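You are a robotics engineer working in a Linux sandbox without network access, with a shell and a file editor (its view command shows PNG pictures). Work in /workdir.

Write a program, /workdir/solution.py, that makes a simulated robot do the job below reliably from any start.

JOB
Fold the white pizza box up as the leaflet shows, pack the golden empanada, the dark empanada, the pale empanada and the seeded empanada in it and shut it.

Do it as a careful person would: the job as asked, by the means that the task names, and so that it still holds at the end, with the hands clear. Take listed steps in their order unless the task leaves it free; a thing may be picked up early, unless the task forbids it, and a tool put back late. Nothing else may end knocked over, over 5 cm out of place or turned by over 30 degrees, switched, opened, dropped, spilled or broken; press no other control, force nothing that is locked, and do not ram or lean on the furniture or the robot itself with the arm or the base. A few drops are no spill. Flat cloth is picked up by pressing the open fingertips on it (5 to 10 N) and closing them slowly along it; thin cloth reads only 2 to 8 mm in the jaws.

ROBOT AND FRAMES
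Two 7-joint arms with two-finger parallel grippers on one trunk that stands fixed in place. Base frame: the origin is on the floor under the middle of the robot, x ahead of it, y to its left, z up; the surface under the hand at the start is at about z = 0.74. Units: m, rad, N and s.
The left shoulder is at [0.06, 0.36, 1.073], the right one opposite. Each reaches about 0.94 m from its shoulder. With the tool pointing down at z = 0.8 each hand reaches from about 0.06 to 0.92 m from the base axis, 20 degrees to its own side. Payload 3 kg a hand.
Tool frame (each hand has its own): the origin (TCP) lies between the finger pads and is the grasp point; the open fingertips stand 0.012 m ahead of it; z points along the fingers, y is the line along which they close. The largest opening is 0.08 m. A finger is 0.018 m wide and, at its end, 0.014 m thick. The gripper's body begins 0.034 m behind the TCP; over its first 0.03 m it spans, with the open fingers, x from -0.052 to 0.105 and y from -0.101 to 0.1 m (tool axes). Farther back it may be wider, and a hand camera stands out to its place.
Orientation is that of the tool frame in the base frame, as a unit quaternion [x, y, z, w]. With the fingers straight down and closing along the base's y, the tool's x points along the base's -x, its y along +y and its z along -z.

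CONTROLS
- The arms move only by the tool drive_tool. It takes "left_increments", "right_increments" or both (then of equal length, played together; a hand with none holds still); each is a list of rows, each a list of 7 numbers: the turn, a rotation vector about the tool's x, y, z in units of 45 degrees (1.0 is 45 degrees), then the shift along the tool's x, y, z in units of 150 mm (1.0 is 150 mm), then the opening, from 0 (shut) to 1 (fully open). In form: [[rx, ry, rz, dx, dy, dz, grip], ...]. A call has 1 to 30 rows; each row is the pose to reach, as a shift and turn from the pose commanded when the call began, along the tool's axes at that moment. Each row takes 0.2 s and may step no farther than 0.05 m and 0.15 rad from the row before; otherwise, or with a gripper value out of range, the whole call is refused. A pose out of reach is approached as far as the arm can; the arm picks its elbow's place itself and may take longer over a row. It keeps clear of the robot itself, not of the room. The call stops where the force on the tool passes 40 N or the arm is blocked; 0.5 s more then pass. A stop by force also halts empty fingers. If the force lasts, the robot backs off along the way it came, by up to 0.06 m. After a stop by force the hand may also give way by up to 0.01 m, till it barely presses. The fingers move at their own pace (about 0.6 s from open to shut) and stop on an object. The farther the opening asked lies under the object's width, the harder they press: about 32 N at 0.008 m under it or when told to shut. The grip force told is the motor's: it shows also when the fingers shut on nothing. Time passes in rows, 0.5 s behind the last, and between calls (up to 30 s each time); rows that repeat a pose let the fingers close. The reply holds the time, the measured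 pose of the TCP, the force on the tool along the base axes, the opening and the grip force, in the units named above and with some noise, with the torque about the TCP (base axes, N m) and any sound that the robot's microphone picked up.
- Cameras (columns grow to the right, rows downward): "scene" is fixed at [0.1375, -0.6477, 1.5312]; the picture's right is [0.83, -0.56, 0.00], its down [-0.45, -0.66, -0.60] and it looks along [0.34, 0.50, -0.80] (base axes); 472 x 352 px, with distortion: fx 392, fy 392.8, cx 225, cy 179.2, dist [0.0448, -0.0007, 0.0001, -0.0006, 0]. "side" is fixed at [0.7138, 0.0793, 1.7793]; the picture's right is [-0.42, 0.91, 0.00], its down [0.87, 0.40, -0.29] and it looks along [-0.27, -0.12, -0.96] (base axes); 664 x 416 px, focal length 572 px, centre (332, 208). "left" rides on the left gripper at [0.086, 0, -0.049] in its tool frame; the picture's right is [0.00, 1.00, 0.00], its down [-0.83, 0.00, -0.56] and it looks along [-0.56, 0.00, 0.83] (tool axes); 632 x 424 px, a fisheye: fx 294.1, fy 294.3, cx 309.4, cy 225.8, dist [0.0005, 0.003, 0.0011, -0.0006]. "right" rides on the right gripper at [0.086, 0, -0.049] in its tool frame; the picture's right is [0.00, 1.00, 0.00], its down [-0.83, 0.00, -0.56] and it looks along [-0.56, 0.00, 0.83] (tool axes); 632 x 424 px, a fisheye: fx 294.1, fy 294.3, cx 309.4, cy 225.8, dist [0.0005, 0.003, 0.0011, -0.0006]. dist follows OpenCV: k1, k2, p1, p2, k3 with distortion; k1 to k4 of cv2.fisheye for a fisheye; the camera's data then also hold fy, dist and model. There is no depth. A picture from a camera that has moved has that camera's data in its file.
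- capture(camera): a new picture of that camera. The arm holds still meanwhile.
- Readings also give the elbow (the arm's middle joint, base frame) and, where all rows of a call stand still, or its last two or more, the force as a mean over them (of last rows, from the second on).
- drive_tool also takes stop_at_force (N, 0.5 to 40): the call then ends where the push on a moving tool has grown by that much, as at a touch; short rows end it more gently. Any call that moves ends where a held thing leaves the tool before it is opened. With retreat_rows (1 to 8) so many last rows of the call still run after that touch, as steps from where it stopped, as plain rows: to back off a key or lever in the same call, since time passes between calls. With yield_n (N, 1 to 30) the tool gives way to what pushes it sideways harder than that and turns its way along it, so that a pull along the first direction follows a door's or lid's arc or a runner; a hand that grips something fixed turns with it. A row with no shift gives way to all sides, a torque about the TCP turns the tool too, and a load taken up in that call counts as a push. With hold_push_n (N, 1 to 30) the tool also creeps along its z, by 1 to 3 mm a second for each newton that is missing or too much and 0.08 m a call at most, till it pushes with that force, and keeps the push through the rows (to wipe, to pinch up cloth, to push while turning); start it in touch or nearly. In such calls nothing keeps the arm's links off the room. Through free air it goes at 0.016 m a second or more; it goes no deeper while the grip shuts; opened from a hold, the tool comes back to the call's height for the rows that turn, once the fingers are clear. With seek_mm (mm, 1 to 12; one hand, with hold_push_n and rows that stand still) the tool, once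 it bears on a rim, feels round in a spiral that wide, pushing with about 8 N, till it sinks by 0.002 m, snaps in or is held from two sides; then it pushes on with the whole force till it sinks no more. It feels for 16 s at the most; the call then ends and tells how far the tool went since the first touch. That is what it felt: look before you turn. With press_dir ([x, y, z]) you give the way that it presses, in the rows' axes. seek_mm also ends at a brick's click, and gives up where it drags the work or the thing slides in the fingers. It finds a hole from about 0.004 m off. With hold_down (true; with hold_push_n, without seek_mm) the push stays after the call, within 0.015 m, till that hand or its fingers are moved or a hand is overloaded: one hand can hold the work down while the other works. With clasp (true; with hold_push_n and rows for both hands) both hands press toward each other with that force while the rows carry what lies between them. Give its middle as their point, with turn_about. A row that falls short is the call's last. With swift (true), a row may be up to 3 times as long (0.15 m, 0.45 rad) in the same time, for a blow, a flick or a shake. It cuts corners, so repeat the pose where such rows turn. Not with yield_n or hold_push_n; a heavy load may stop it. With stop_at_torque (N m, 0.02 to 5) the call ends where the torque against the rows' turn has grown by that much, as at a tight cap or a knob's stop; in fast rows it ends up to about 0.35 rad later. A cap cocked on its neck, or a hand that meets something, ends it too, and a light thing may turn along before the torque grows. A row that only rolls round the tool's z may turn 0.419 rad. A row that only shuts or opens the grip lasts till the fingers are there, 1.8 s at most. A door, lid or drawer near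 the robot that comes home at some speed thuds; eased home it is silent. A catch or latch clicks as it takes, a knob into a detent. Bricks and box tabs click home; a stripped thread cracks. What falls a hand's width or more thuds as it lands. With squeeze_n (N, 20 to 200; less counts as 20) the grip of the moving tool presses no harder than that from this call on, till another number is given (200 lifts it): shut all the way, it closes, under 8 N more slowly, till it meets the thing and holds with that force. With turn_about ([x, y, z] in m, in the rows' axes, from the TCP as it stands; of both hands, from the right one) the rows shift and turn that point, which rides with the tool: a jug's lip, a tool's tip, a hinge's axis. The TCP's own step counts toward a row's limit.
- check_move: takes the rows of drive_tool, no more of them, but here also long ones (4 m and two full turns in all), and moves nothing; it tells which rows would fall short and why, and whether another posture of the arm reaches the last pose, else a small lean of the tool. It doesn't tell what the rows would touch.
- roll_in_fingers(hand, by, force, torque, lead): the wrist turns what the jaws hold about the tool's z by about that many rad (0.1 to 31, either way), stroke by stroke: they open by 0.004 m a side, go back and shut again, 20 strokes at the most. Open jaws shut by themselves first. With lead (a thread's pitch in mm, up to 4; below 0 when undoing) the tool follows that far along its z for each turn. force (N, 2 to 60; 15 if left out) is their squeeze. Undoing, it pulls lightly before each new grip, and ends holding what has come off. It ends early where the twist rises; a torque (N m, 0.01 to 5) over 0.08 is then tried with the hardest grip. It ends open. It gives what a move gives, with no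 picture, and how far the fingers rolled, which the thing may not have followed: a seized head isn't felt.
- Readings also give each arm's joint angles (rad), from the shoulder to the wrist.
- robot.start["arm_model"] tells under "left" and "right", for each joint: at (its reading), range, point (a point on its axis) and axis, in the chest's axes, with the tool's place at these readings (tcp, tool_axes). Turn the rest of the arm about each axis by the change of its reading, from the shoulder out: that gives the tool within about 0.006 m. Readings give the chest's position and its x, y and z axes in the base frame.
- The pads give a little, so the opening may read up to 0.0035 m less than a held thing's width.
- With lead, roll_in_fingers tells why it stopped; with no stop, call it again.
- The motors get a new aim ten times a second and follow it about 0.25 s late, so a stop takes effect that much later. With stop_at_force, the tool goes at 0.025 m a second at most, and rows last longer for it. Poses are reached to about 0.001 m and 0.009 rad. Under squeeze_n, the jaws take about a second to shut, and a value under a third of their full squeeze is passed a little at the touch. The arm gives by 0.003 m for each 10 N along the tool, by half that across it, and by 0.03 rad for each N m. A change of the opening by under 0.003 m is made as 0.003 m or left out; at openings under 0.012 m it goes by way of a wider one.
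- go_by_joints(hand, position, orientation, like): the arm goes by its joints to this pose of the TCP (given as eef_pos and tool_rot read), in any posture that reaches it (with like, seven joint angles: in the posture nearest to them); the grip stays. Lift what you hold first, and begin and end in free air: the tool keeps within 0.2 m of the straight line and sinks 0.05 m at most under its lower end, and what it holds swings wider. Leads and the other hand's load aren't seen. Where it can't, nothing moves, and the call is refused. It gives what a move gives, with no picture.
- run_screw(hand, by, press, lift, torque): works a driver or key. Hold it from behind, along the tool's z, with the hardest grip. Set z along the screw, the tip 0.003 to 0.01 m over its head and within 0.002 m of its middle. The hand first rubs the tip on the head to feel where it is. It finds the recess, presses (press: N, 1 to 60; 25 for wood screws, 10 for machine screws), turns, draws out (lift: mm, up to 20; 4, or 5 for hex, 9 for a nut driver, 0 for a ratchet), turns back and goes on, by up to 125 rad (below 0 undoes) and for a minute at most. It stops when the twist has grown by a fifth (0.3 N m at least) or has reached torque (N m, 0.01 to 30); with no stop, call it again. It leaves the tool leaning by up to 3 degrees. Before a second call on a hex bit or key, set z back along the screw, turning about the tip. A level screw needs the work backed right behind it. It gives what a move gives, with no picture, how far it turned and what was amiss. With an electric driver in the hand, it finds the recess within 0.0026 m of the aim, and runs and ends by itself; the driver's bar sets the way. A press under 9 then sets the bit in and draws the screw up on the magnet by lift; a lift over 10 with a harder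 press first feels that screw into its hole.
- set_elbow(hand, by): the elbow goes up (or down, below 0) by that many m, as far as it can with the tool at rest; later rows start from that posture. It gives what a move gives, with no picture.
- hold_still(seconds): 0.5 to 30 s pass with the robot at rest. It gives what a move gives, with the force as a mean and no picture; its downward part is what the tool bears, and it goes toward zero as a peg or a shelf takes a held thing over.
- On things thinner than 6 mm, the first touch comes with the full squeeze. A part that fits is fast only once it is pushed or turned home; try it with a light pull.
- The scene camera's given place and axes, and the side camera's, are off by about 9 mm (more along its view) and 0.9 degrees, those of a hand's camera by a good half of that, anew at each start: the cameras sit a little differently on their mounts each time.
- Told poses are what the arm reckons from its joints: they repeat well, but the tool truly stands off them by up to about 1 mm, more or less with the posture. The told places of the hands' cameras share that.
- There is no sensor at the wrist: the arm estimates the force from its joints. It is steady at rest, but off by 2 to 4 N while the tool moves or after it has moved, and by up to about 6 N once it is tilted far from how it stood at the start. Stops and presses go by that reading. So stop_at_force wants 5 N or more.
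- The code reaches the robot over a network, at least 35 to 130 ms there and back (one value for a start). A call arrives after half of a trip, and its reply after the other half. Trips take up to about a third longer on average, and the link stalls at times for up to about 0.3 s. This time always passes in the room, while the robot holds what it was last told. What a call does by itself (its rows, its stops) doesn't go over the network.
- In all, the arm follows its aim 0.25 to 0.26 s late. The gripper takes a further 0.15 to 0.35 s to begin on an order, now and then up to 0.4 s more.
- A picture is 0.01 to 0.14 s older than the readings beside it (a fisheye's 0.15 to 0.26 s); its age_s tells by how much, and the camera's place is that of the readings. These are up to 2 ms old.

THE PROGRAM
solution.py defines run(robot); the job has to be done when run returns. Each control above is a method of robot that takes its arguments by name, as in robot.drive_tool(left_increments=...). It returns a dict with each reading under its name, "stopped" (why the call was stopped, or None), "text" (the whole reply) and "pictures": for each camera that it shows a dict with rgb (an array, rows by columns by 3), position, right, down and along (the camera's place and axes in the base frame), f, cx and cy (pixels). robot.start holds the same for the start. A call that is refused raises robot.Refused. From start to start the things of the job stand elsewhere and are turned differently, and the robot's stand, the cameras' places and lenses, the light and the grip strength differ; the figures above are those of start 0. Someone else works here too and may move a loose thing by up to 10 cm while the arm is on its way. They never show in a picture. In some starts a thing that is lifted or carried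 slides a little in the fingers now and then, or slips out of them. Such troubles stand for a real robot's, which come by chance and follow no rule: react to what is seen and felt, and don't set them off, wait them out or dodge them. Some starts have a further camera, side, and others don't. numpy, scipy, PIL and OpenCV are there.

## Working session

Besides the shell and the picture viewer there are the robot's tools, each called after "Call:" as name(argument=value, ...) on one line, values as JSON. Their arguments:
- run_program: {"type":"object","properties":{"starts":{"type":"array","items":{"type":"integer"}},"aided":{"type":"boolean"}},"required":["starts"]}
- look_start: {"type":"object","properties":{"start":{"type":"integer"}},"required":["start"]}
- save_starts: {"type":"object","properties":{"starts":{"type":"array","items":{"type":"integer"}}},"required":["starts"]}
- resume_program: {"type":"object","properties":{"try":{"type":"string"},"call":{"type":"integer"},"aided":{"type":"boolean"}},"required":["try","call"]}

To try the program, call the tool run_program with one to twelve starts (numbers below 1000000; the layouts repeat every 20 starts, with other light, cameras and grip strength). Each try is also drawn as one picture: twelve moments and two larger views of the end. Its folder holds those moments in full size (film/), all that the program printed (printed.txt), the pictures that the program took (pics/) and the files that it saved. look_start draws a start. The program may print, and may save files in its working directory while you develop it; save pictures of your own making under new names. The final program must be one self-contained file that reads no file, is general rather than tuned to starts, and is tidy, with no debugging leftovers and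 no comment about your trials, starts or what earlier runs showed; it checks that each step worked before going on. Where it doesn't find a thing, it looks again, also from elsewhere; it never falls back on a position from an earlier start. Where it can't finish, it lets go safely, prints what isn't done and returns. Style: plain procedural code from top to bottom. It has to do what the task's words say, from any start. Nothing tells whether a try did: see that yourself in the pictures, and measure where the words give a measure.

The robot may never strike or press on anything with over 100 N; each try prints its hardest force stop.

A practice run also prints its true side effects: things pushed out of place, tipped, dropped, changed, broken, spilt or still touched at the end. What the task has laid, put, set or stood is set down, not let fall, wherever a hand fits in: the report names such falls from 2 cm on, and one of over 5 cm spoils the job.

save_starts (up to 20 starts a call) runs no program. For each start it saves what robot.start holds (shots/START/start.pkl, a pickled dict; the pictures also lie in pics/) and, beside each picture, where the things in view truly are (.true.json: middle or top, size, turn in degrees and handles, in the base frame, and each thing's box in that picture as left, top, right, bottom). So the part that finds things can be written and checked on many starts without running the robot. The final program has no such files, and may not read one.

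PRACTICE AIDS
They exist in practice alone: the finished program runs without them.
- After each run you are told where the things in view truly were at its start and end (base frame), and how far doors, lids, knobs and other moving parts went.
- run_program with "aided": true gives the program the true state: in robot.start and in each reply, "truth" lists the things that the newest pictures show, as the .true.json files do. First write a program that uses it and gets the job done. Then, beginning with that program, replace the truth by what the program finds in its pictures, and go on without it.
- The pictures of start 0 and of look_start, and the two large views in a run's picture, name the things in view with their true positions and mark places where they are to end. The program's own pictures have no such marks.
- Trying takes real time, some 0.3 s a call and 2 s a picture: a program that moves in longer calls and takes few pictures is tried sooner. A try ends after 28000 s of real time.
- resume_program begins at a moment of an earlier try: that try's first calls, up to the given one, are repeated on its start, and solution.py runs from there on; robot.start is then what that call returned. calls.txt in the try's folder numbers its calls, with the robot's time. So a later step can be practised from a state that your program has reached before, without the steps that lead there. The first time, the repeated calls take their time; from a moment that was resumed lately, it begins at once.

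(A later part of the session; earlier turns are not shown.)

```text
truly, at the end (base frame, m): white pizza box middle [0.503, -0.092, 0.741], turned -176.0 degrees; golden empanada middle [0.551, -0.127, 0.756], turned -180.0 degrees; white pizza box inside top [0.503, -0.094, 0.743], turned -176.0 degrees; dark empanada middle [0.459, -0.133, 0.756], turned 7.0 degrees; pale empanada middle [0.546, -0.059, 0.756], turned -179.0 degrees; seeded empanada middle [0.456, -0.065, 0.756], turned 3.0 degrees; white pizza box lid middle [0.504, -0.099, 0.789], turned to 94.3 degrees (shut 90.0, open 0.0); white pizza box wall top middle [0.497, -0.004, 0.793], turned to 81.2 degrees (shut 90.0, open 0.0); white pizza box right lid wing middle [0.407, -0.104, 0.769], turned to 91.9 degrees (shut 90.0, open 0.0); white pizza box right side middle [0.402, -0.1, 0.767], turned to 89.8 degrees (shut 90.0, open 0.0); white pizza box right front ear middle [0.425, -0.009, 0.767], turned to 89.6 degrees (shut 90.0, open 0.0); white pizza box right back ear middle [0.437, -0.186, 0.767], turned to 89.5 degrees (shut 90.0, open 0.0); white pizza box inner wall middle [0.497, -0.008, 0.768], turned to 97.9 degrees (shut 90.0, open 0.0); white pizza box lid flap middle [0.498, -0.012, 0.765], turned to 85.4 degrees (shut 90.0, open 0.0); white pizza box front wall middle [0.497, -0.001, 0.767], turned to 89.5 degrees (shut 90.0, open 0.0); white pizza box back wall middle [0.51, -0.185, 0.767], turned to 87.7 degrees (shut 90.0, open 0.0)
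truly, parts that move: white pizza box front wall turns from 90 (shut) to 0 (open) degrees: -0 at the start, -0 to 90.7 on the way, 89.5 at the end; white pizza box wall top turns from 90 (shut) to 0 (open) degrees: -0 at the start, -0 to 97.6 on the way, 81.2 at the end; white pizza box left side turns from 90 (shut) to 0 (open) degrees: 0 at the start, 0 to 146.7 on the way, 89.6 at the end; white pizza box left front ear turns from 90 (shut) to 0 (open) degrees: -0 at the start, -27.9 to 140.8 on the way, 89.6 at the end; white pizza box inner wall turns from 90 (shut) to 0 (open) degrees: -0 at the start, -0 to 109.4 on the way, 97.9 at the end; white pizza box back wall turns from 90 (shut) to 0 (open) degrees: -0 at the start, -0.3 to 90.5 on the way, 87.7 at the end; white pizza box right side turns from 90 (shut) to 0 (open) degrees: 0 at the start, 0 to 146.8 on the way, 89.8 at the end; white pizza box right front ear turns from 90 (shut) to 0 (open) degrees: -0 at the start, -27.9 to 142.9 on the way, 89.6 at the end

start 11: the program ran to its end; ended at 1019 s after 525 calls; force stops 3, the hardest at 40 N; side effects: none; picture: runs/066_start11/film.png
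truly, at the start (base frame, m): white pizza box middle [0.493, -0.208, 0.741], turned 148.0 degrees; golden empanada middle [0.558, 0.062, 0.767], turned 128.0 degrees; white pizza box inside top [0.492, -0.209, 0.743], turned 148.0 degrees; dark empanada middle [0.616, 0.117, 0.767], turned 135.0 degrees; pale empanada middle [0.477, 0.152, 0.767], turned 137.0 degrees; seeded empanada middle [0.537, 0.205, 0.767], turned 130.0 degrees; white pizza box left side middle [0.601, -0.275, 0.741], turned to 0.0 degrees (shut 90.0, open 0.0); white pizza box left front ear middle [0.663, -0.175, 0.741], turned to -0.0 degrees (shut 90.0, open 0.0); white pizza box front wall middle [0.555, -0.108, 0.741], turned to -0.0 degrees (shut 90.0, open 0.0); white pizza box left back ear middle [0.539, -0.374, 0.741], turned to 0.0 degrees (shut 90.0, open 0.0); white pizza box wall top middle [0.57, -0.084, 0.741], turned to -0.0 degrees (shut 90.0, open 0.0); white pizza box back wall middle [0.431, -0.308, 0.741], turned to -0.0 degrees (shut 90.0, open 0.0); white pizza box inner wall middle [0.585, -0.06, 0.741], turned to -0.0 degrees (shut 90.0, open 0.0); serving board middle [0.55, 0.135, 0.747], turned 42.0 degrees; white pizza box right side middle [0.385, -0.141, 0.741], turned to 0.0 degrees (shut 90.0, open 0.0); leaflet middle [0.871, -0.171, 0.873], turned -95.0 degrees
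truly, at the end (base frame, m): white pizza box middle [0.517, -0.133, 0.741], turned -176.0 degrees; golden empanada middle [0.558, 0.062, 0.767], turned 128.0 degrees; white pizza box inside top [0.517, -0.135, 0.743], turned -176.0 degrees; dark empanada middle [0.616, 0.117, 0.767], turned 135.0 degrees; pale empanada middle [0.477, 0.152, 0.767], turned 137.0 degrees; seeded empanada middle [0.537, 0.205, 0.767], turned 130.0 degrees; white pizza box left lid wing middle [0.63, -0.343, 0.807], turned to 90.1 degrees (shut 90.0, open 0.0); white pizza box lid middle [0.533, -0.354, 0.787], turned to -1.5 degrees (shut 90.0, open 0.0); white pizza box lid flap middle [0.539, -0.432, 0.836], turned to 81.1 degrees (shut 90.0, open 0.0); white pizza box left back ear middle [0.597, -0.217, 0.768], turned to 87.2 degrees (shut 90.0, open 0.0); white pizza box back wall middle [0.525, -0.248, 0.75], turned to 20.4 degrees (shut 90.0, open 0.0); white pizza box right lid wing middle [0.436, -0.358, 0.807], turned to 90.0 degrees (shut 90.0, open 0.0); white pizza box left side middle [0.619, -0.125, 0.767], turned to 88.8 degrees (shut 90.0, open 0.0); white pizza box right back ear middle [0.451, -0.227, 0.767], turned to 87.8 degrees (shut 90.0, open 0.0); leaflet middle [0.871, -0.171, 0.873], turned -95.0 degrees; white pizza box left front ear middle [0.583, -0.039, 0.768], turned to 89.6 degrees (shut 90.0, open 0.0)
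truly, parts that move: white pizza box left side turns from 90 (shut) to 0 (open) degrees: 0 at the start, 0 to 147.7 on the way, 88.8 at the end; white pizza box left front ear turns from 90 (shut) to 0 (open) degrees: -0 at the start, -31.9 to 144.8 on the way, 89.6 at the end; white pizza box front wall turns from 90 (shut) to 0 (open) degrees: -0 at the start, -0.1 to 90.7 on the way, 89.5 at the end; white pizza box left back ear turns from 90 (shut) to 0 (open) degrees: 0 at the start, -31.9 to 147.7 on the way, 87.2 at the end; white pizza box wall top turns from 90 (shut) to 0 (open) degrees: -0 at the start, -0.1 to 98.3 on the way, 80.5 at the end; white pizza box back wall turns from 90 (shut) to 0 (open) degrees: -0 at the start, -0.8 to 20.4 on the way, 20.4 at the end; white pizza box inner wall turns from 90 (shut) to 0 (open) degrees: -0 at the start, -0 to 108.9 on the way, 98.6 at the end; white pizza box right side turns from 90 (shut) to 0 (open) degrees: 0 at the start, 0 to 146.7 on the way, 89.9 at the end
Given up, as the left hand was stopped: stopped in row 13 (left hand): the arm was blocked; the commanded pose is now the measured one. Not done: back wall, packing, shutting the lid.

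start 12: the program ran to its end; ended at 1214 s after 658 calls; force stops 1, the hardest at 40 N; side effects: none; picture: runs/066_start12/film.png
truly, at the start (base frame, m): white pizza box middle [0.387, -0.203, 0.741], turned -177.0 degrees; golden empanada middle [0.463, 0.184, 0.767], turned -44.0 degrees; white pizza box inside top [0.387, -0.205, 0.743], turned -177.0 degrees; dark empanada middle [0.413, 0.122, 0.767], turned -37.0 degrees; pale empanada middle [0.556, 0.105, 0.767], turned -35.0 degrees; seeded empanada middle [0.503, 0.045, 0.767], turned -42.0 degrees; serving board middle [0.481, 0.112, 0.747], turned -130.0 degrees; leaflet middle [0.759, -0.309, 0.873], turned -102.0 degrees; white pizza box left back ear middle [0.52, -0.313, 0.741], turned to 0.0 degrees (shut 90.0, open 0.0); white pizza box left side middle [0.514, -0.196, 0.741], turned to 0.0 degrees (shut 90.0, open 0.0); white pizza box left lid wing middle [0.517, -0.429, 0.741], turned to 0.0 degrees (shut 90.0, open 0.0); white pizza box back wall middle [0.394, -0.32, 0.741], turned to -0.0 degrees (shut 90.0, open 0.0); white pizza box left front ear middle [0.508, -0.079, 0.741], turned to -0.0 degrees (shut 90.0, open 0.0); white pizza box inner wall middle [0.378, -0.029, 0.741], turned to -0.0 degrees (shut 90.0, open 0.0); white pizza box lid middle [0.4, -0.432, 0.741], turned to 0.0 degrees (shut 90.0, open 0.0); white pizza box wall top middle [0.379, -0.057, 0.741], turned to -0.0 degrees (shut 90.0, open 0.0)
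truly, at the end (base frame, m): white pizza box middle [0.462, -0.152, 0.741], turned -177.0 degrees; golden empanada middle [0.509, -0.187, 0.756], turned -180.0 degrees; white pizza box inside top [0.462, -0.154, 0.743], turned -177.0 degrees; dark empanada middle [0.417, -0.192, 0.756], turned 2.0 degrees; pale empanada middle [0.507, -0.12, 0.756], turned -176.0 degrees; seeded empanada middle [0.415, -0.124, 0.756], turned 1.0 degrees; white pizza box lid middle [0.462, -0.16, 0.797], turned to 89.4 degrees (shut 90.0, open 0.0); white pizza box wall top middle [0.458, -0.064, 0.793], turned to 82.3 degrees (shut 90.0, open 0.0); white pizza box right lid wing middle [0.365, -0.16, 0.778], turned to 90.2 degrees (shut 90.0, open 0.0); white pizza box lid flap middle [0.458, -0.072, 0.781], turned to 89.5 degrees (shut 90.0, open 0.0); white pizza box right side middle [0.36, -0.157, 0.767], turned to 90.0 degrees (shut 90.0, open 0.0); white pizza box right front ear middle [0.386, -0.067, 0.767], turned to 89.6 degrees (shut 90.0, open 0.0); white pizza box right back ear middle [0.393, -0.244, 0.767], turned to 89.4 degrees (shut 90.0, open 0.0); white pizza box inner wall middle [0.458, -0.068, 0.768], turned to 96.8 degrees (shut 90.0, open 0.0); white pizza box front wall middle [0.458, -0.06, 0.767], turned to 89.5 degrees (shut 90.0, open 0.0); white pizza box back wall middle [0.466, -0.245, 0.767], turned to 87.3 degrees (shut 90.0, open 0.0)
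truly, parts that move: white pizza box left back ear turns from 90 (shut) to 0 (open) degrees: 0 at the start, -35.2 to 148.7 on the way, 89.4 at the end; white pizza box left side turns from 90 (shut) to 0 (open) degrees: 0 at the start, 0 to 148.5 on the way, 89.5 at the end; white pizza box left lid wing turns from 90 (shut) to 0 (open) degrees: 0 at the start, 0 to 157.3 on the way, 90.1 at the end; white pizza box back wall turns from 90 (shut) to 0 (open) degrees: -0 at the start, -0.3 to 90.5 on the way, 87.3 at the end; white pizza box left front ear turns from 90 (shut) to 0 (open) degrees: -0 at the start, -35.3 to 144.6 on the way, 89.6 at the end; white pizza box inner wall turns from 90 (shut) to 0 (open) degrees: -0 at the start, -0 to 109.5 on the way, 96.8 at the end; white pizza box lid turns from 90 (shut) to 0 (open) degrees: 0 at the start, -1.7 to 92.8 on the way, 89.4 at the end; white pizza box wall top turns from 90 (shut) to 0 (open) degrees: -0 at the start, -0 to 97.6 on the way, 82.3 at the end

start 13: the program ran to its end; ended at 1353 s after 774 calls; force stops 1, the hardest at 40 N; side effects: baked empanada broken; picture: runs/066_start13/film.png
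truly, at the start (base frame, m): white pizza box middle [0.435, -0.142, 0.741], turned 167.0 degrees; golden empanada middle [0.428, 0.179, 0.767], turned 88.0 degrees; white pizza box inside top [0.434, -0.144, 0.743], turned 167.0 degrees; dark empanada middle [0.508, 0.183, 0.767], turned 95.0 degrees; pale empanada middle [0.425, 0.3, 0.767], turned 97.0 degrees; seeded empanada middle [0.505, 0.301, 0.767], turned 90.0 degrees; white pizza box left side middle [0.559, -0.171, 0.741], turned to 0.0 degrees (shut 90.0, open 0.0); serving board middle [0.47, 0.24, 0.747], turned 2.0 degrees; white pizza box left front ear middle [0.585, -0.057, 0.741], turned to -0.0 degrees (shut 90.0, open 0.0); white pizza box front wall middle [0.462, -0.028, 0.741], turned to -0.0 degrees (shut 90.0, open 0.0); white pizza box wall top middle [0.468, 0.0, 0.741], turned to -0.0 degrees (shut 90.0, open 0.0); white pizza box inner wall middle [0.475, 0.027, 0.741], turned to -0.0 degrees (shut 90.0, open 0.0); white pizza box left back ear middle [0.532, -0.285, 0.741], turned to 0.0 degrees (shut 90.0, open 0.0); white pizza box back wall middle [0.408, -0.257, 0.741], turned to -0.0 degrees (shut 90.0, open 0.0); white pizza box right side middle [0.311, -0.113, 0.741], turned to 0.0 degrees (shut 90.0, open 0.0); white pizza box right front ear middle [0.338, 0.001, 0.741], turned to -0.0 degrees (shut 90.0, open 0.0)
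truly, at the end (base frame, m): white pizza box middle [0.504, -0.085, 0.741], turned -176.0 degrees; golden empanada middle [0.44, 0.209, 0.767], turned 88.0 degrees; white pizza box inside top [0.504, -0.086, 0.743], turned -176.0 degrees; dark empanada middle [0.51, 0.183, 0.767], turned 95.0 degrees; pale empanada middle [0.425, 0.3, 0.767], turned 97.0 degrees; seeded empanada middle [0.505, 0.301, 0.767], turned 90.0 degrees; white pizza box lid flap middle [0.521, -0.351, 0.887], turned to 83.2 degrees (shut 90.0, open 0.0); serving board middle [0.47, 0.24, 0.747], turned 2.0 degrees; white pizza box right lid wing middle [0.42, -0.287, 0.838], turned to 90.1 degrees (shut 90.0, open 0.0); white pizza box lid middle [0.517, -0.289, 0.819], turned to -0.3 degrees (shut 90.0, open 0.0); white pizza box left lid wing middle [0.613, -0.275, 0.838], turned to 90.0 degrees (shut 90.0, open 0.0); white pizza box wall top middle [0.498, 0.004, 0.793], turned to 80.9 degrees (shut 90.0, open 0.0)
truly, parts that move: white pizza box left side turns from 90 (shut) to 0 (open) degrees: 0 at the start, 0 to 147.2 on the way, 88.8 at the end; white pizza box left front ear turns from 90 (shut) to 0 (open) degrees: -0 at the start, -29.5 to 143.8 on the way, 89.6 at the end; white pizza box front wall turns from 90 (shut) to 0 (open) degrees: -0 at the start, -0 to 91 on the way, 89.5 at the end; white pizza box wall top turns from 90 (shut) to 0 (open) degrees: -0 at the start, -0.1 to 97.7 on the way, 80.9 at the end; white pizza box inner wall turns from 90 (shut) to 0 (open) degrees: -0 at the start, -0 to 109.1 on the way, 98.2 at the end; white pizza box left back ear turns from 90 (shut) to 0 (open) degrees: 0 at the start, -29.4 to 149.4 on the way, 88.3 at the end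; white pizza box back wall turns from 90 (shut) to 0 (open) degrees: -0 at the start, -0.4 to 34.6 on the way, 34.6 at the end; white pizza box right side turns from 90 (shut) to 0 (open) degrees: 0 at the start, 0 to 146.1 on the way, 89.4 at the end
Given up, as the empanadas do not get into the box. Not done: packing, shutting the lid.

start 19: the program ran to its end; ended at 1225 s after 658 calls; force stops 0; side effects: none; picture: runs/066_start19/film.png
truly, at the start (base frame, m): white pizza box middle [0.445, -0.238, 0.741], turned 179.0 degrees; golden empanada middle [0.462, 0.132, 0.767], turned 3.0 degrees; white pizza box inside top [0.445, -0.239, 0.743], turned 179.0 degrees; dark empanada middle [0.473, 0.052, 0.767], turned 10.0 degrees; pale empanada middle [0.583, 0.145, 0.767], turned 12.0 degrees; seeded empanada middle [0.591, 0.065, 0.767], turned 5.0 degrees; leaflet middle [0.777, -0.36, 0.873], turned -99.0 degrees; white pizza box left back ear middle [0.57, -0.356, 0.741], turned to 0.0 degrees (shut 90.0, open 0.0); serving board middle [0.527, 0.096, 0.747], turned -83.0 degrees; white pizza box left side middle [0.573, -0.24, 0.741], turned to 0.0 degrees (shut 90.0, open 0.0); white pizza box left lid wing middle [0.558, -0.472, 0.741], turned to 0.0 degrees (shut 90.0, open 0.0); white pizza box back wall middle [0.443, -0.355, 0.741], turned to -0.0 degrees (shut 90.0, open 0.0); white pizza box lid middle [0.441, -0.467, 0.741], turned to 0.0 degrees (shut 90.0, open 0.0); white pizza box left front ear middle [0.574, -0.122, 0.741], turned to -0.0 degrees (shut 90.0, open 0.0); white pizza box front wall middle [0.447, -0.12, 0.741], turned to -0.0 degrees (shut 90.0, open 0.0); white pizza box right back ear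 middle [0.316, -0.352, 0.741], turned to 0.0 degrees (shut 90.0, open 0.0)
truly, at the end (base frame, m): white pizza box middle [0.494, -0.119, 0.741], turned -176.0 degrees; golden empanada middle [0.544, -0.153, 0.756], turned -177.0 degrees; white pizza box inside top [0.494, -0.12, 0.743], turned -176.0 degrees; dark empanada middle [0.455, -0.158, 0.756], turned 2.0 degrees; pale empanada middle [0.54, -0.084, 0.756], turned -176.0 degrees; seeded empanada middle [0.448, -0.09, 0.756], turned 2.0 degrees; white pizza box lid middle [0.494, -0.124, 0.789], turned to 93.1 degrees (shut 90.0, open 0.0); white pizza box wall top middle [0.488, -0.03, 0.793], turned to 80.2 degrees (shut 90.0, open 0.0); white pizza box right lid wing middle [0.398, -0.128, 0.769], turned to 91.9 degrees (shut 90.0, open 0.0); white pizza box right side middle [0.392, -0.126, 0.767], turned to 89.5 degrees (shut 90.0, open 0.0); white pizza box right back ear middle [0.427, -0.212, 0.767], turned to 89.5 degrees (shut 90.0, open 0.0); white pizza box right front ear middle [0.416, -0.035, 0.767], turned to 89.6 degrees (shut 90.0, open 0.0); white pizza box inner wall middle [0.488, -0.034, 0.769], turned to 98.9 degrees (shut 90.0, open 0.0); white pizza box lid flap middle [0.488, -0.038, 0.765], turned to 86.9 degrees (shut 90.0, open 0.0); white pizza box back wall middle [0.5, -0.21, 0.767], turned to 89.0 degrees (shut 90.0, open 0.0); white pizza box front wall middle [0.488, -0.027, 0.767], turned to 89.5 degrees (shut 90.0, open 0.0)
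truly, parts that move: white pizza box left back ear turns from 90 (shut) to 0 (open) degrees: 0 at the start, -29.2 to 150.1 on the way, 90 at the end; white pizza box left side turns from 90 (shut) to 0 (open) degrees: 0 at the start, 0 to 147.1 on the way, 89.5 at the end; white pizza box left lid wing turns from 90 (shut) to 0 (open) degrees: 0 at the start, 0 to 157 on the way, 90.4 at the end; white pizza box back wall turns from 90 (shut) to 0 (open) degrees: -0 at the start, -0.3 to 90.5 on the way, 89 at the end; white pizza box lid turns from 90 (shut) to 0 (open) degrees: 0 at the start, -1.7 to 93.1 on the way, 93.1 at the end; white pizza box left front ear turns from 90 (shut) to 0 (open) degrees: -0 at the start, -29.3 to 143.7 on the way, 89.6 at the end; white pizza box front wall turns from 90 (shut) to 0 (open) degrees: -0 at the start, -0.1 to 91.1 on the way, 89.5 at the end; white pizza box right back ear turns from 90 (shut) to 0 (open) degrees: 0 at the start, -30.7 to 148.8 on the way, 89.5 at the end
```

```bash
cd /workdir; tail -25 runs/066_start11/log.txt; echo; sed -n '/raise_back/,$p' runs/066_start13/log.txt | cut -c1-220 | head -50
```

```text
[249] fold_front
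   !283 stopped in row 1 (right hand): the force on the tool passed its limit at 40 N (the readings are from after the stop) ['attempt', 'g', 'fold_front']
the left hand was stopped: stopped in row 1 (right hand): the force on the tool passed its limit at 40 N (the readings are from after the stop); the commanded pose is now the measured one
  297 look [  0.482  -0.3   181.657] exp 1 8 0 sh0.93 nW88 fW88 F56 T45 I38 nF86 fF87 nB86 fB86 err -0.0 0.9 -0.2 F=52 T=55 I=31
[297] fold_front
   !319 stopped in row 1 (right hand): the force on the tool passed its limit at 40 N (the readings are from after the stop) ['attempt', 'g', 'fold_front']
the left hand was stopped: stopped in row 1 (right hand): the force on the tool passed its limit at 40 N (the readings are from after the stop); the commanded pose is now the measured one
  333 look [  0.482  -0.292 181.528] exp 1 8 0 sh0.85 nW88 fW88 F54 T45 I67 nF86 fF87 nB86 fB86 err -0.3 0.8 -0.2 T=55 I=54
[333] slide [  0.48  -0.3  182.  ]
  346 look [  0.48   -0.299 182.45 ] exp -0 1 -0 sh0.93 nW88 fW88 F56 T53 I53 nF85 fF86 nB87 fB86 err -0.2 1.0 -0.1 F=52
[346] fold_front
   !370 heard: click, click ['attempt', 'g', 'fold_front']
  391 look [  0.48   -0.297 182.491] exp 0 2 -0 sh0.86 nW90 fW89 F91 T63 I133 nF90 fF90 nB86 fB85 err -0.2 1.3 0.0 T=80 I=99
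[391] slide [  0.55  -0.13 156.  ]
  404 look [  0.549  -0.13  156.398] exp -1 -1 -0 sh0.99 nW90 fW89 F90 T81 I98 nF90 fF90 nB88 fB87 err 0.1 0.1 0.0 
[404] fold_up near wing 157.522
  432 look [  0.55   -0.131 156.515] exp 1 -0 -0 sh0.91 nW90 fW89 F90 T81 I98 nG91 nF90 fF90 nB86 fB86 err -0.2 -0.0 -0.1 
[432] fold_up far wing 157.522
  463 look [  0.552  -0.134 156.49 ] exp 3 -2 0 sh0.90 nW90 fW89 F90 T81 I98 nG91 fG92 nF90 fF90 nB86 fB86 err 0.0 -0.2 0.1 
[463] slide [  0.515  -0.13  184.   ]
  476 look [  0.515  -0.13  184.142] exp -0 -0 -0 sh0.97 nW90 fW89 F90 T81 I98 nG90 fG93 nF90 fF90 nB88 fB87 err -0.1 -0.1 -0.1 
[476] fold_up flap 134.513
  506 look [  0.516  -0.133 184.191] exp 1 -3 -0 sh0.85 nW91 fW89 F90 T81 I98 Fl80 nG90 fG93 nF90 fF90 nB86 fB85 err -0.4 0.1 -0.0 
[506] lift_lid
   !524 the left forearm leant on something, up to 32 N stopped in row 13 (left hand): the arm was blocked ['park', 'fly', 'reach']

[429] raise_back
  453 look [  0.504  -0.085 183.579] exp 1 -0 0 sh0.86 nW90 fW89 F90 T81 I98 Bk37 Lid-3 Fl84 nG91 fG91 nF90 fF90 nB87 fB88 err 0.1 0.0 0.1 
  457 look [  0.505  -0.083 183.683] exp 1 2 -0 sh0.88 nW90 fW89 F90 T81 I98 Bk36 Lid-2 Fl85 nG91 fG90 nF90 fF90 nB88 fB88 err 0.8 1.6 0.1 
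      emp 
      emp dark0.84 pale0.82 seed0.78 gold0.75
[460] pick [ 0.427  0.178 96.   ]
   !484 stopped in row 1 (left hand): the held thing left the tool ['pack', 'g', 'pick', 'grip']
the fingers find no empanada
  496 look [  0.505  -0.083 183.657] exp -0 0 0 sh0.88 nW90 fW90 F90 T81 I98 Bk35 Lid-2 Fl84 nG89 fG89 nF90 fF90 nB88 fB88 err 0.8 1.6 0.1 
      emp 
      emp dark0.82 gold0.81 pale0.81 seed0.78
[499] pick [ 0.43   0.181 88.   ]
the fingers find no empanada
  535 look [  0.505  -0.083 183.695] exp 0 0 -0 sh0.87 nW90 fW90 F90 T81 I98 Bk34 Fl83 nG88 fG89 nF90 fF90 nB88 fB88 err 1.3 1.8 0.1 
      emp 
      emp dark0.83 pale0.81 gold0.81 seed0.78
[538] pick [ 0.43   0.181 88.   ]
the fingers find no empanada
  574 look [  0.505  -0.083 183.6  ] exp -0 -0 0 sh0.89 nW90 fW90 F90 T81 I98 Bk35 Lid-3 Fl84 nG89 fG88 nF90 fF90 nB88 fB88 err 0.9 1.4 0.2 
      emp 
      emp dark0.83 gold0.81 pale0.80 seed0.78
[577] pick [ 0.43   0.179 88.   ]
the fingers find no empanada
  613 look [  0.505  -0.083 183.607] exp 0 0 -0 sh0.87 nW90 fW89 F90 T81 I98 Bk35 Lid-4 Fl83 nG89 fG88 nF90 fF90 nB88 fB88 err 1.0 1.6 0.2 Lid=-0
      emp 
      emp dark0.82 pale0.81 gold0.81 seed0.78
[616] pick [ 0.432  0.181 88.   ]
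the empanada is no longer there
  627 look [  0.505  -0.083 183.611] exp -0 -0 -0 sh0.87 nW90 fW90 F90 T81 I98 Bk36 Lid-4 Fl84 nG89 fG89 nF90 fF90 nB88 fB88 err 0.7 1.4 0.1 Lid=-0
      emp 
      emp dark0.83 gold0.82 pale0.82 seed0.78
[630] pick [ 0.436  0.211 88.   ]
the fingers find no empanada
  666 look [  0.504  -0.083 183.593] exp -0 0 0 sh0.89 nW90 fW90 F90 T81 I98 Bk36 Lid-5 Fl83 nG89 fG88 nF90 fF90 nB88 fB88 err 0.7 1.6 0.2 Lid=-0
      emp 
      emp dark0.83 gold0.82 pale0.82 seed0.79
[669] pick [ 0.438  0.211 88.   ]
the fingers find no empanada
  705 look [  0.505  -0.083 183.695] exp 0 0 -0 sh0.88 nW90 fW90 F90 T81 I98 Bk35 Lid-1 Fl85 nG90 fG90 nF90 fF90 nB88 fB88 err 0.9 1.6 0.1 
      emp 
      emp gold0.82 dark0.82 pale0.81 seed0.79
[708] pick [ 0.438  0.211 88.   ]
   !716 stopped in row 1 (left hand): the force on the tool passed its limit at 40 N (the readings are from after the stop) ['pack', 'g', 'pick']
the left hand was stopped: stopped in row 1 (left hand): the force on the tool passed its limit at 40 N (the readings are from after the stop); the commanded pose is now the measured one
  721 look [  0.504  -0.083 183.697] exp -0 -0 -0 sh0.85 nW90 fW89 F90 T81 I98 Bk37 Lid-3 Fl85 nG91 fG91 nF90 fF90 nB88 fB88 err 0.6 1.5 0.1 
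      emp 
      emp gold0.82 dark0.81 pale0.81 seed0.78
[724] pick [ 0.439  0.211 88.   ]
   !732 stopped in row 1 (left hand): the force on the tool changed by as much as was asked; the commanded pose now lies on the row's line, as far along as th ['pack', 'g', 'pick']
the left hand was stopped: stopped in row 1 (left hand): the force on the tool changed by as much as was asked; the commanded pose now lies on the row's line, as far along as the tool got
```

View /workdir/runs/066_start8/film.png

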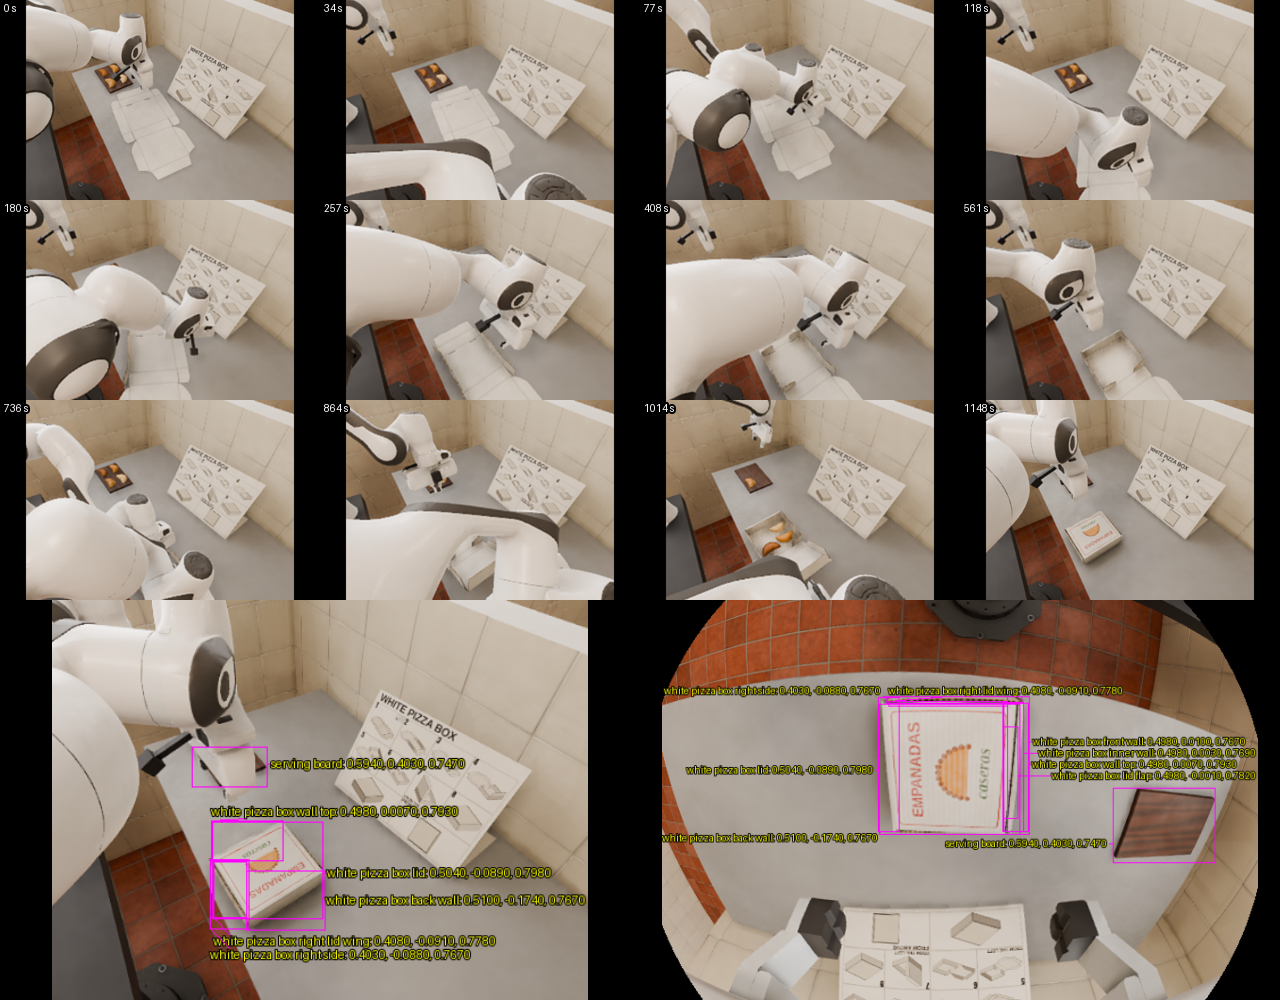

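```bash
cd /workdir; for s in 4 5 6 7 8 10 12 19; do echo "== $s"; grep -A1 'fold_up flap' runs/066_start$s/log.txt | grep -o 'Fl[0-9]*' | tr '\n' ' '; sed -n '/shut_lid/,$p' runs/066_start$s/log.txt | cut -c1-200; done; echo; grep -h '!' runs/066_start*/log.txt | cut -c1-200 | grep -v click | sed 's/![0-9]*//' | sort | uniq -c | sort -rn | head -30
```

```text
== 4
Fl80 [587] shut_lid
the box has moved
  606 look [  0.501  -0.08  183.948] exp -1 -2 0 sh0.89 nW91 fW89 F90 T81 I98 Bk35 Lid-2 Fl81 nG90 fG90 nF90 fF90 nB85 fB85 err -0.3 0.0 -0.1 
[606] shut_lid
  639 look [  0.501  -0.08  184.11 ] exp 1 -0 -0 sh0.94 nW91 fW91 F90 T81 I98 Bk89 Lid93 Fl81 nG75 fG90 nF90 fF90 nB85 fB85 err -0.9 -0.1 -0.0 Fl=87 nG=89 nB=90 fB=90
== 5
Fl80 [638] shut_lid
the box has moved
  656 look [  0.503  -0.081 183.931] exp 0 -1 0 sh0.90 nW92 fW90 F90 T81 I98 Bk36 Lid-3 Fl83 nG93 fG90 nF90 fF90 nB86 fB86 err 0.9 -0.1 -0.1 
[656] shut_lid
  688 look [  0.502  -0.081 183.877] exp -1 -0 0 sh0.82 nW92 fW91 F90 T81 I98 Bk89 Lid94 Fl83 nG31 fG90 nF90 fF90 nB86 fB86 err 0.4 -0.4 -0.0 Fl=86 nG=92 nB=90 fB=90
== 6
Fl80 [632] shut_lid
  664 look [  0.492  -0.072 184.829] exp 1 -1 -0 sh0.89 nW91 fW91 F90 T81 I98 Bk89 Lid94 Fl83 nG91 fG91 nF90 fF90 nB85 fB84 err 0.0 -0.4 0.1 Fl=86 nB=90 fB=90
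== 7
Fl80 [561] shut_lid
  593 look [  0.503  -0.083 183.992] exp 0 -1 0 sh0.94 nW91 fW91 F90 T81 I98 Bk88 Lid94 Fl81 nG104 fG90 nF90 fF90 nB85 fB85 err 0.0 -0.9 0.2 Fl=85 nG=93 nB=90 fB=90
== 8
Fl82 [556] shut_lid
the box has moved
  574 look [  0.503  -0.082 184.021] exp -0 0 -0 sh0.90 nW91 fW89 F90 T81 I98 Bk34 Lid-1 Fl83 nG93 fG90 nF90 fF90 nB85 fB84 err 0.0 -0.3 0.1 
[574] shut_lid
  606 look [  0.504  -0.082 183.777] exp 0 -0 0 sh0.92 nW91 fW90 F90 T81 I98 Bk88 Lid90 Fl83 nG96 fG90 nF90 fF90 nB85 fB84 err -0.3 -0.8 0.1 Fl=90 nG=92 nB=90 fB=89
== 10
Fl80 [574] shut_lid
  606 look [  0.503  -0.093 183.99 ] exp 0 -1 0 sh0.87 nW91 fW91 F90 T81 I98 Bk88 Lid95 Fl82 nG71 fG90 nF90 fF90 nB84 fB83 err 0.2 -0.4 0.2 Fl=85 nG=92 nB=90 fB=90
== 12
Fl82 [625] shut_lid
  658 look [  0.462  -0.153 182.637] exp 0 -1 -0 sh0.93 nW91 fW90 F90 T81 I98 Bk87 Lid91 Fl83 nG95 fG90 nF90 fF90 nB85 fB84 err 0.0 -0.5 0.0 Fl=90 nG=90 nB=89 fB=89
== 19
Fl80 [607] shut_lid
the box has moved
  625 look [  0.494  -0.118 184.086] exp 0 1 0 sh0.85 nW91 fW89 F90 T81 I98 Bk35 Lid-2 Fl82 nG93 fG91 nF90 fF90 nB85 fB84 err 0.7 0.4 0.1 
[625] shut_lid
  658 look [  0.494  -0.118 183.997] exp 0 0 0 sh0.95 nW91 fW90 F90 T81 I98 Bk89 Lid94 Fl82 nG102 fG91 nF90 fF90 nB85 fB84 err 0.5 0.5 0.0 Fl=87 nG=92 nB=90 fB=90

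     10     stopped in row 4 (left hand): the held thing left the tool ['action', 'g', 'fold_ear', 'follow']
      5     stopped in row 1 (left hand): the held thing left the tool ['pack', 'g', 'pick', 'grip']
      4     stopped in row 3 (right hand): the held thing left the tool ['action', 'g', 'fold_ear', 'follow']
      4     stopped in row 1 (right hand): the force on the tool passed its limit at 40 N (the readings are from after the stop) ['attempt', 'g', 'fold_front']
      3     stopped in row 5 (left hand): the held thing left the tool ['action', 'g', 'fold_ear', 'follow']
      2     stopped in row 4 (right hand): the held thing left the tool ['action', 'g', 'fold_ear', 'follow']
      2     stopped in row 3 (left hand): the held thing left the tool ['action', 'g', 'fold_ear', 'follow']
      2     stopped in row 2 (right hand): the force on the tool changed by as much as was asked; the commanded pose now lies on the row's line, as far along as t ['g', 'fold_ear', 'come_down']
      2     stopped in row 2 (left hand): the force on the tool changed by as much as was asked; the commanded pose now lies on the row's line, as far along as th ['do_job', 'pack', 'g', 'put']
      2     left hand OOR: row 1 (row 1: joint 1 at its end (1 is at the shoulder); short by 0.012 m and 0.105 rad) ['view_from', 'fly', 'reach']
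      1     the left forearm leant on something, up to 32 N stopped in row 13 (left hand): the arm was blocked ['park', 'fly', 'reach']
      1     stopped in row 7 (right hand): the force on the tool passed its limit at 40 N (the readings are from after the stop) ['attempt', '<lambda>', 'g', 'slide']
      1     stopped in row 2 (right hand): the held thing left the tool ['action', 'g', 'fold_ear', 'follow']
      1     stopped in row 2 (left hand): the force on the tool passed its limit at 40 N (the readings are from after the stop) ['fold_front', 'raise_front', 'lift_edge']
      1     stopped in row 1 (right hand): the force on the tool changed by as much as was asked; the commanded pose now lies on the row's line, as far along as t ['g', 'fold_ear', 'come_down']
      1     stopped in row 1 (left hand): the force on the tool passed its limit at 40 N (the readings are from after the stop) ['pack', 'g', 'pick']
      1     stopped in row 1 (left hand): the force on the tool changed by as much as was asked; the commanded pose now lies on the row's line, as far along as th ['pack', 'g', 'pick']
      1     right hand OOR: row 1 (row 1: the arm would meet the robot's body; short by 0.013 m and 0.087 rad) ['view_from', 'fly', 'reach']
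      1     right hand OOR: row 1 (row 1: the arm would meet the robot's body; short by 0.013 m and 0.0 rad) ['bring_to', 'attempt', 'let_go', 'rise']
      1     right hand OOR: row 1 (row 1: joint 4 at its end (1 is at the shoulder); short by 0.037 m and 0.0 rad) ['look', 'view_from', 'fly', 'rise']
      1     left hand OOR: row 3 (row 3: joint 1 at its end (1 is at the shoulder); short by 0.012 m and 0.105 rad) ['view_from', 'fly', 'reach']
      1     left hand OOR: row 2 (row 2: the arm would meet the other arm; short by 0.018 m and 0.0 rad) ['bring_to', 'attempt', 'let_go', 'rise']
      1     left hand OOR: row 11 (row 11: joint 1 at its end (1 is at the shoulder); short by 0.003 m and 0.07 rad) ['view_from', 'fly', 'reach']
      1     left hand OOR: row 1 (row 1: joint 1 at its end (1 is at the shoulder); short by 0.005 m and 0.122 rad) ['view_from', 'fly', 'reach']
      1     left hand OOR: row 1 (row 1: joint 1 at its end (1 is at the shoulder); short by 0.004 m and 0.122 rad) ['view_from', 'fly', 'reach']
```

View /workdir/runs/066_start11/film.png

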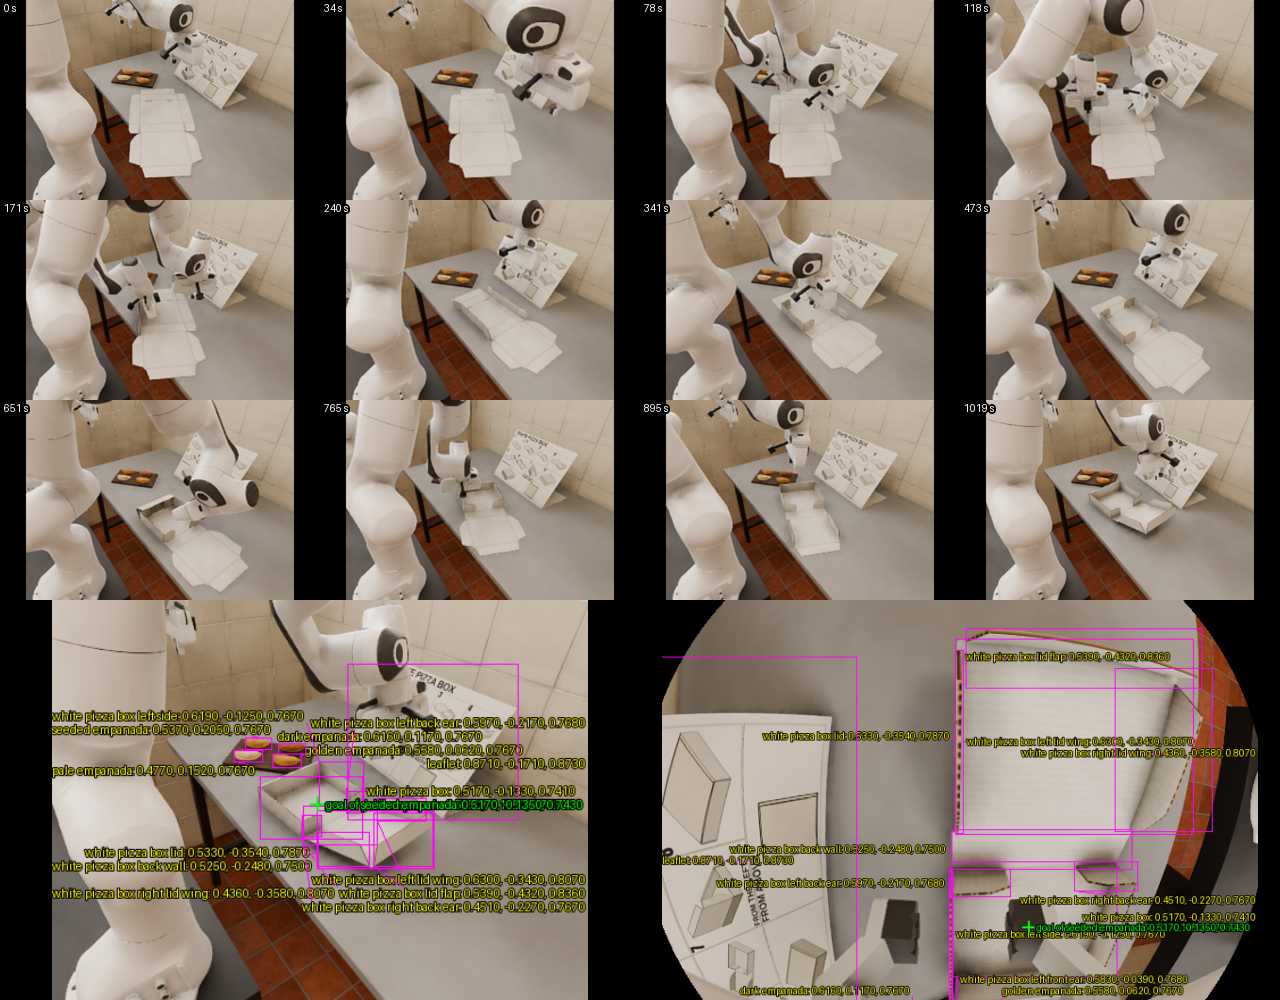

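```bash
cd /workdir; ls runs/066_start11 | head; sed -n '515,526p' runs/066_start11/calls.txt | cut -c1-300; sed -n '460,495p' runs/066_start13/calls.txt | cut -c1-200
```

```text
calls.txt
data.pkl
film
film.png
log.txt
pics
printed.txt
solution.py
state_108.pkl
state_121.pkl
515 995.8 s drive_tool
516 997.0 s drive_tool
517 1000.7 s drive_tool
518 1007.3 s hold_still
519 1008.9 s drive_tool
520 1010.1 s drive_tool
521 1011.1 s drive_tool
522 1012.0 s drive_tool
523 1013.4 s drive_tool
524 1017.3 s drive_tool
525 1019.1 s drive_tool
460 908.7 s capture
461 913.3 s drive_tool
462 914.4 s hold_still
463 914.5 s capture
464 916.5 s drive_tool
465 917.6 s hold_still
466 917.7 s capture
467 918.7 s drive_tool
468 920.5 s drive_tool
469 921.7 s drive_tool
470 922.9 s drive_tool
471 924.1 s drive_tool
472 925.1 s drive_tool
473 926.3 s hold_still
474 927.6 s drive_tool
475 928.9 s drive_tool
476 930.1 s hold_still
477 931.5 s drive_tool
478 932.8 s drive_tool
479 934.0 s hold_still
480 935.2 s drive_tool
481 936.6 s drive_tool
482 937.8 s hold_still
483 939.1 s drive_tool
484 940.9 s drive_tool
485 942.1 s hold_still
486 943.4 s drive_tool
487 944.7 s drive_tool
488 945.9 s hold_still
489 947.2 s drive_tool
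490 948.5 s drive_tool
491 949.7 s hold_still
492 950.7 s drive_tool
493 952.5 s drive_tool
494 956.7 s drive_tool
495 957.8 s hold_still
```

```bash
cd /workdir; ls runs/066_start11/film; ls runs/066_start11/pics | tail -8; ls shots 2>/dev/null | head -30; cat kin.py | head -60
```

```text
00_0s.png
01_34s.png
02_78s.png
03_118s.png
04_171s.png
05_240s.png
06_341s.png
07_473s.png
08_651s.png
09_765s.png
10_895s.png
11_1019s.png
539_right.json
539_right.png
558_right.json
558_right.png
561_right.json
561_right.png
570_right.json
570_right.png
0
1
10
11
12
13
14
15
16
17
18
19
2
3
4
5
6
7
8
9
import numpy as np, pickle
from scipy.spatial.transform import Rotation as Rot
np.set_printoptions(precision=3,suppress=True,linewidth=200)
ST=pickle.load(open('/workdir/shots/0/start.pkl','rb'))
CH=np.array([0,0,1.073])
def rv(v):
    t=np.linalg.norm(v)
    if t<1e-12: return np.eye(3)
    k=v/t; K=np.array([[0,-k[2],k[1]],[k[2],0,-k[0]],[-k[1],k[0],0]])
    return np.eye(3)+np.sin(t)*K+(1-np.cos(t))*K@K
def logR(R):
    c=np.clip((np.trace(R)-1)/2,-1,1); t=np.arccos(c); v=np.array([R[2,1]-R[1,2],R[0,2]-R[2,0],R[1,0]-R[0,1]])
    if t>3.1: return Rot.from_matrix(R).as_rotvec()
    return v*(0.5 if t<1e-8 else t/(2*np.sin(t)))
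M={h:{k:np.array(v,float) for k,v in ST['arm_model'][h].items()} for h in ('left','right')}
def fk(h,q):
    m=M[h]; R=np.eye(3); t=CH.copy(); pts=[]; ax=[]
    for i in range(7):
        a=m['axis'][i]/np.linalg.norm(m['axis'][i]); p=m['point'][i]
        pts.append(R@p+t); ax.append(R@a)
        Ri=rv(a*(q[i]-m['at'][i])); t=t+R@(p-Ri@p); R=R@Ri
    return R@m['tcp']+t, R@m['tool_axes'].T, np.array(pts), np.array(ax)
def ik(h,p,R,q=None,it=60):
    m=M[h]; lo,hi=m['range'].T; q=(m['at'] if q is None else q).copy()
    for k in range(it):
        p0,R0,pts,ax=fk(h,q); e=np.r_[p-p0,0.3*logR(R@R0.T)]
        J=np.r_[np.cross(ax,p0-pts).T,0.3*ax.T]
        Ji=J.T@np.linalg.inv(J@J.T+1e-4*np.eye(6))
        n=np.linalg.norm(e)
        g=0.004*(1/(q-lo+0.05)**2-1/(hi-q+0.05)**2); g[2]-=0.1*q[2]; g=np.clip(g,-.1,.1)
        dq=Ji@(e*min(1,0.08/(n+1e-9)))+((np.eye(7)-Ji@J)@g if k<it-6 else 0)
        q=np.clip(q+dq*min(1,0.3/(abs(dq).max()+1e-9)),lo,hi)
    p0,R0,_,_=fk(h,q); e=np.linalg.norm(np.r_[p-p0,0.3*logR(R@R0.T)])
    return q,e,np.minimum(q-lo,hi-q)
def spheres(h,q,w=0.0):
    p,R,pts,ax=fk(h,q); out=[]
    def cap(a,b,r,n):
        for s in np.linspace(0,1,n): out.append(np.r_[a+(b-a)*s,r])
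    cap(pts[0]-[0,0,.3],pts[0],.075,5); cap(pts[0],pts[2],.065,5); cap(pts[3]-.06*ax[3],pts[3]+.06*ax[3],.06,3)
    cap(pts[4]+.36*ax[4],pts[4]+.2*ax[4],.06,4); cap(pts[4]+.2*ax[4],pts[4],.055,5)
    cap(pts[5]-.06*ax[5],pts[5]+.06*ax[5],.05,4)
    cap(p-.10*R[:,2],p-.25*R[:,2],.048,6)
    T=lambda *v:p+R@np.array(v)
    cap(T(0,-.075,-.065),T(0,.075,-.065),.033,7); cap(T(-.035,0,-.065),T(-.035,0,-.09),.022,2); cap(T(.05,0,-.085),T(.09,0,-.07),.027,3)
    for s in (-1,1): cap(T(0,s*(w/2+.007),.004),T(0,s*(w/2+.013),-.025),.012,3)
    return np.array(out)
def gap(a,b):
    d=np.linalg.norm(a[:,None,:3]-b[None,:,:3],axis=2)-a[:,None,3]-b[None,:,3]
    i=np.unravel_index(d.argmin(),d.shape); return d.min(),i
def rz(d): return rv(np.array([0,0,np.radians(d)]))
def rx(d): return rv(np.array([np.radians(d),0,0]))
def ry(d): return rv(np.array([0,np.radians(d),0]))
def Ob(yaw=0,pitch=0,roll=0): return rz(yaw)@np.diag([1.,-1,-1])@ry(-pitch)@rx(roll)
def solve(h,box,p,Rb,off,q=None):
    B=rz(box[2]); R=B@Rb; P=np.array([box[0],box[1],.74])+B@np.array(p,float)-R@np.array(off,float)
    if q is None:
        q,_,_=ik(h,P+[0,0,.1],B@Ob(0 if abs(box[2]-180)<90 else 180),None,25)
        p0,R0,_,_=fk(h,q); v=logR(R@R0.T)
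        q,_,_=ik(h,P+[0,0,.05],rv(v/2)@R0,q,12)
    return ik(h,P,R,q,35)
```

```bash
cd /workdir; cat vt.py; python3 - <<'E'
import cv2, numpy as np, glob
ims=[cv2.resize(cv2.imread(glob.glob(f'shots/{s}/pics/*left.png')[0]),(379,254)) for s in range(20)]
for s,im in enumerate(ims): cv2.putText(im,str(s),(5,20),0,.7,(0,255,255),2)
cv2.imwrite('v/s.png',np.vstack([np.hstack(ims[k*4:k*4+4]) for k in range(5)]))
E
```

```text
import pickle,sys,time,glob
exec(''.join(open(f).read() for f in sorted(glob.glob('/workdir/src/?_*.py'))))
np.set_printoptions(precision=4,suppress=True,linewidth=200)
_h=open('/workdir/src/dev_hook.py').read()
exec(_h[_h.index('NAMES ='):_h.index('def snap')])
def reset(): S.mount={h:np.zeros(6) for h in HANDS}; S.angles=dict.fromkeys(PANELS,0.0)
def load(run):
    D=pickle.load(open(f'/workdir/runs/{run}/data.pkl','rb'))
    st=sorted(glob.glob(f'/workdir/runs/{run}/state_*.pkl'))
    if st: vars(S).update(pickle.load(open(st[0],'rb')))
    return D
def draw(v,scale=2,crop=60):
    im=cv2.resize(v.rgb,None,fx=scale,fy=scale,interpolation=cv2.INTER_CUBIC); e=edges_seen(v,S.angles); sp=support(v,S.angles,1)
    for a,b,s in zip(project(v,to_base(e.points-e.halves*.6)),project(v,to_base(e.points+e.halves*.6)),sp):
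        cv2.line(im,tuple(np.round(((a+.5)*scale-.5)*8).astype(int)),tuple(np.round(((b+.5)*scale-.5)*8).astype(int)),(0,200,0) if s>.5 else (255,0,0),1,cv2.LINE_AA,3)
    return im[:,crop*scale:-crop*scale]
def sheet(ims,n,name='v/s.png'):
    ims=list(ims)+[ims[0]*0]*(-len(ims)%n); cv2.imwrite('/workdir/'+name,np.vstack([np.hstack(ims[k:k+n]) for k in range(0,len(ims),n)])[...,::-1])
```

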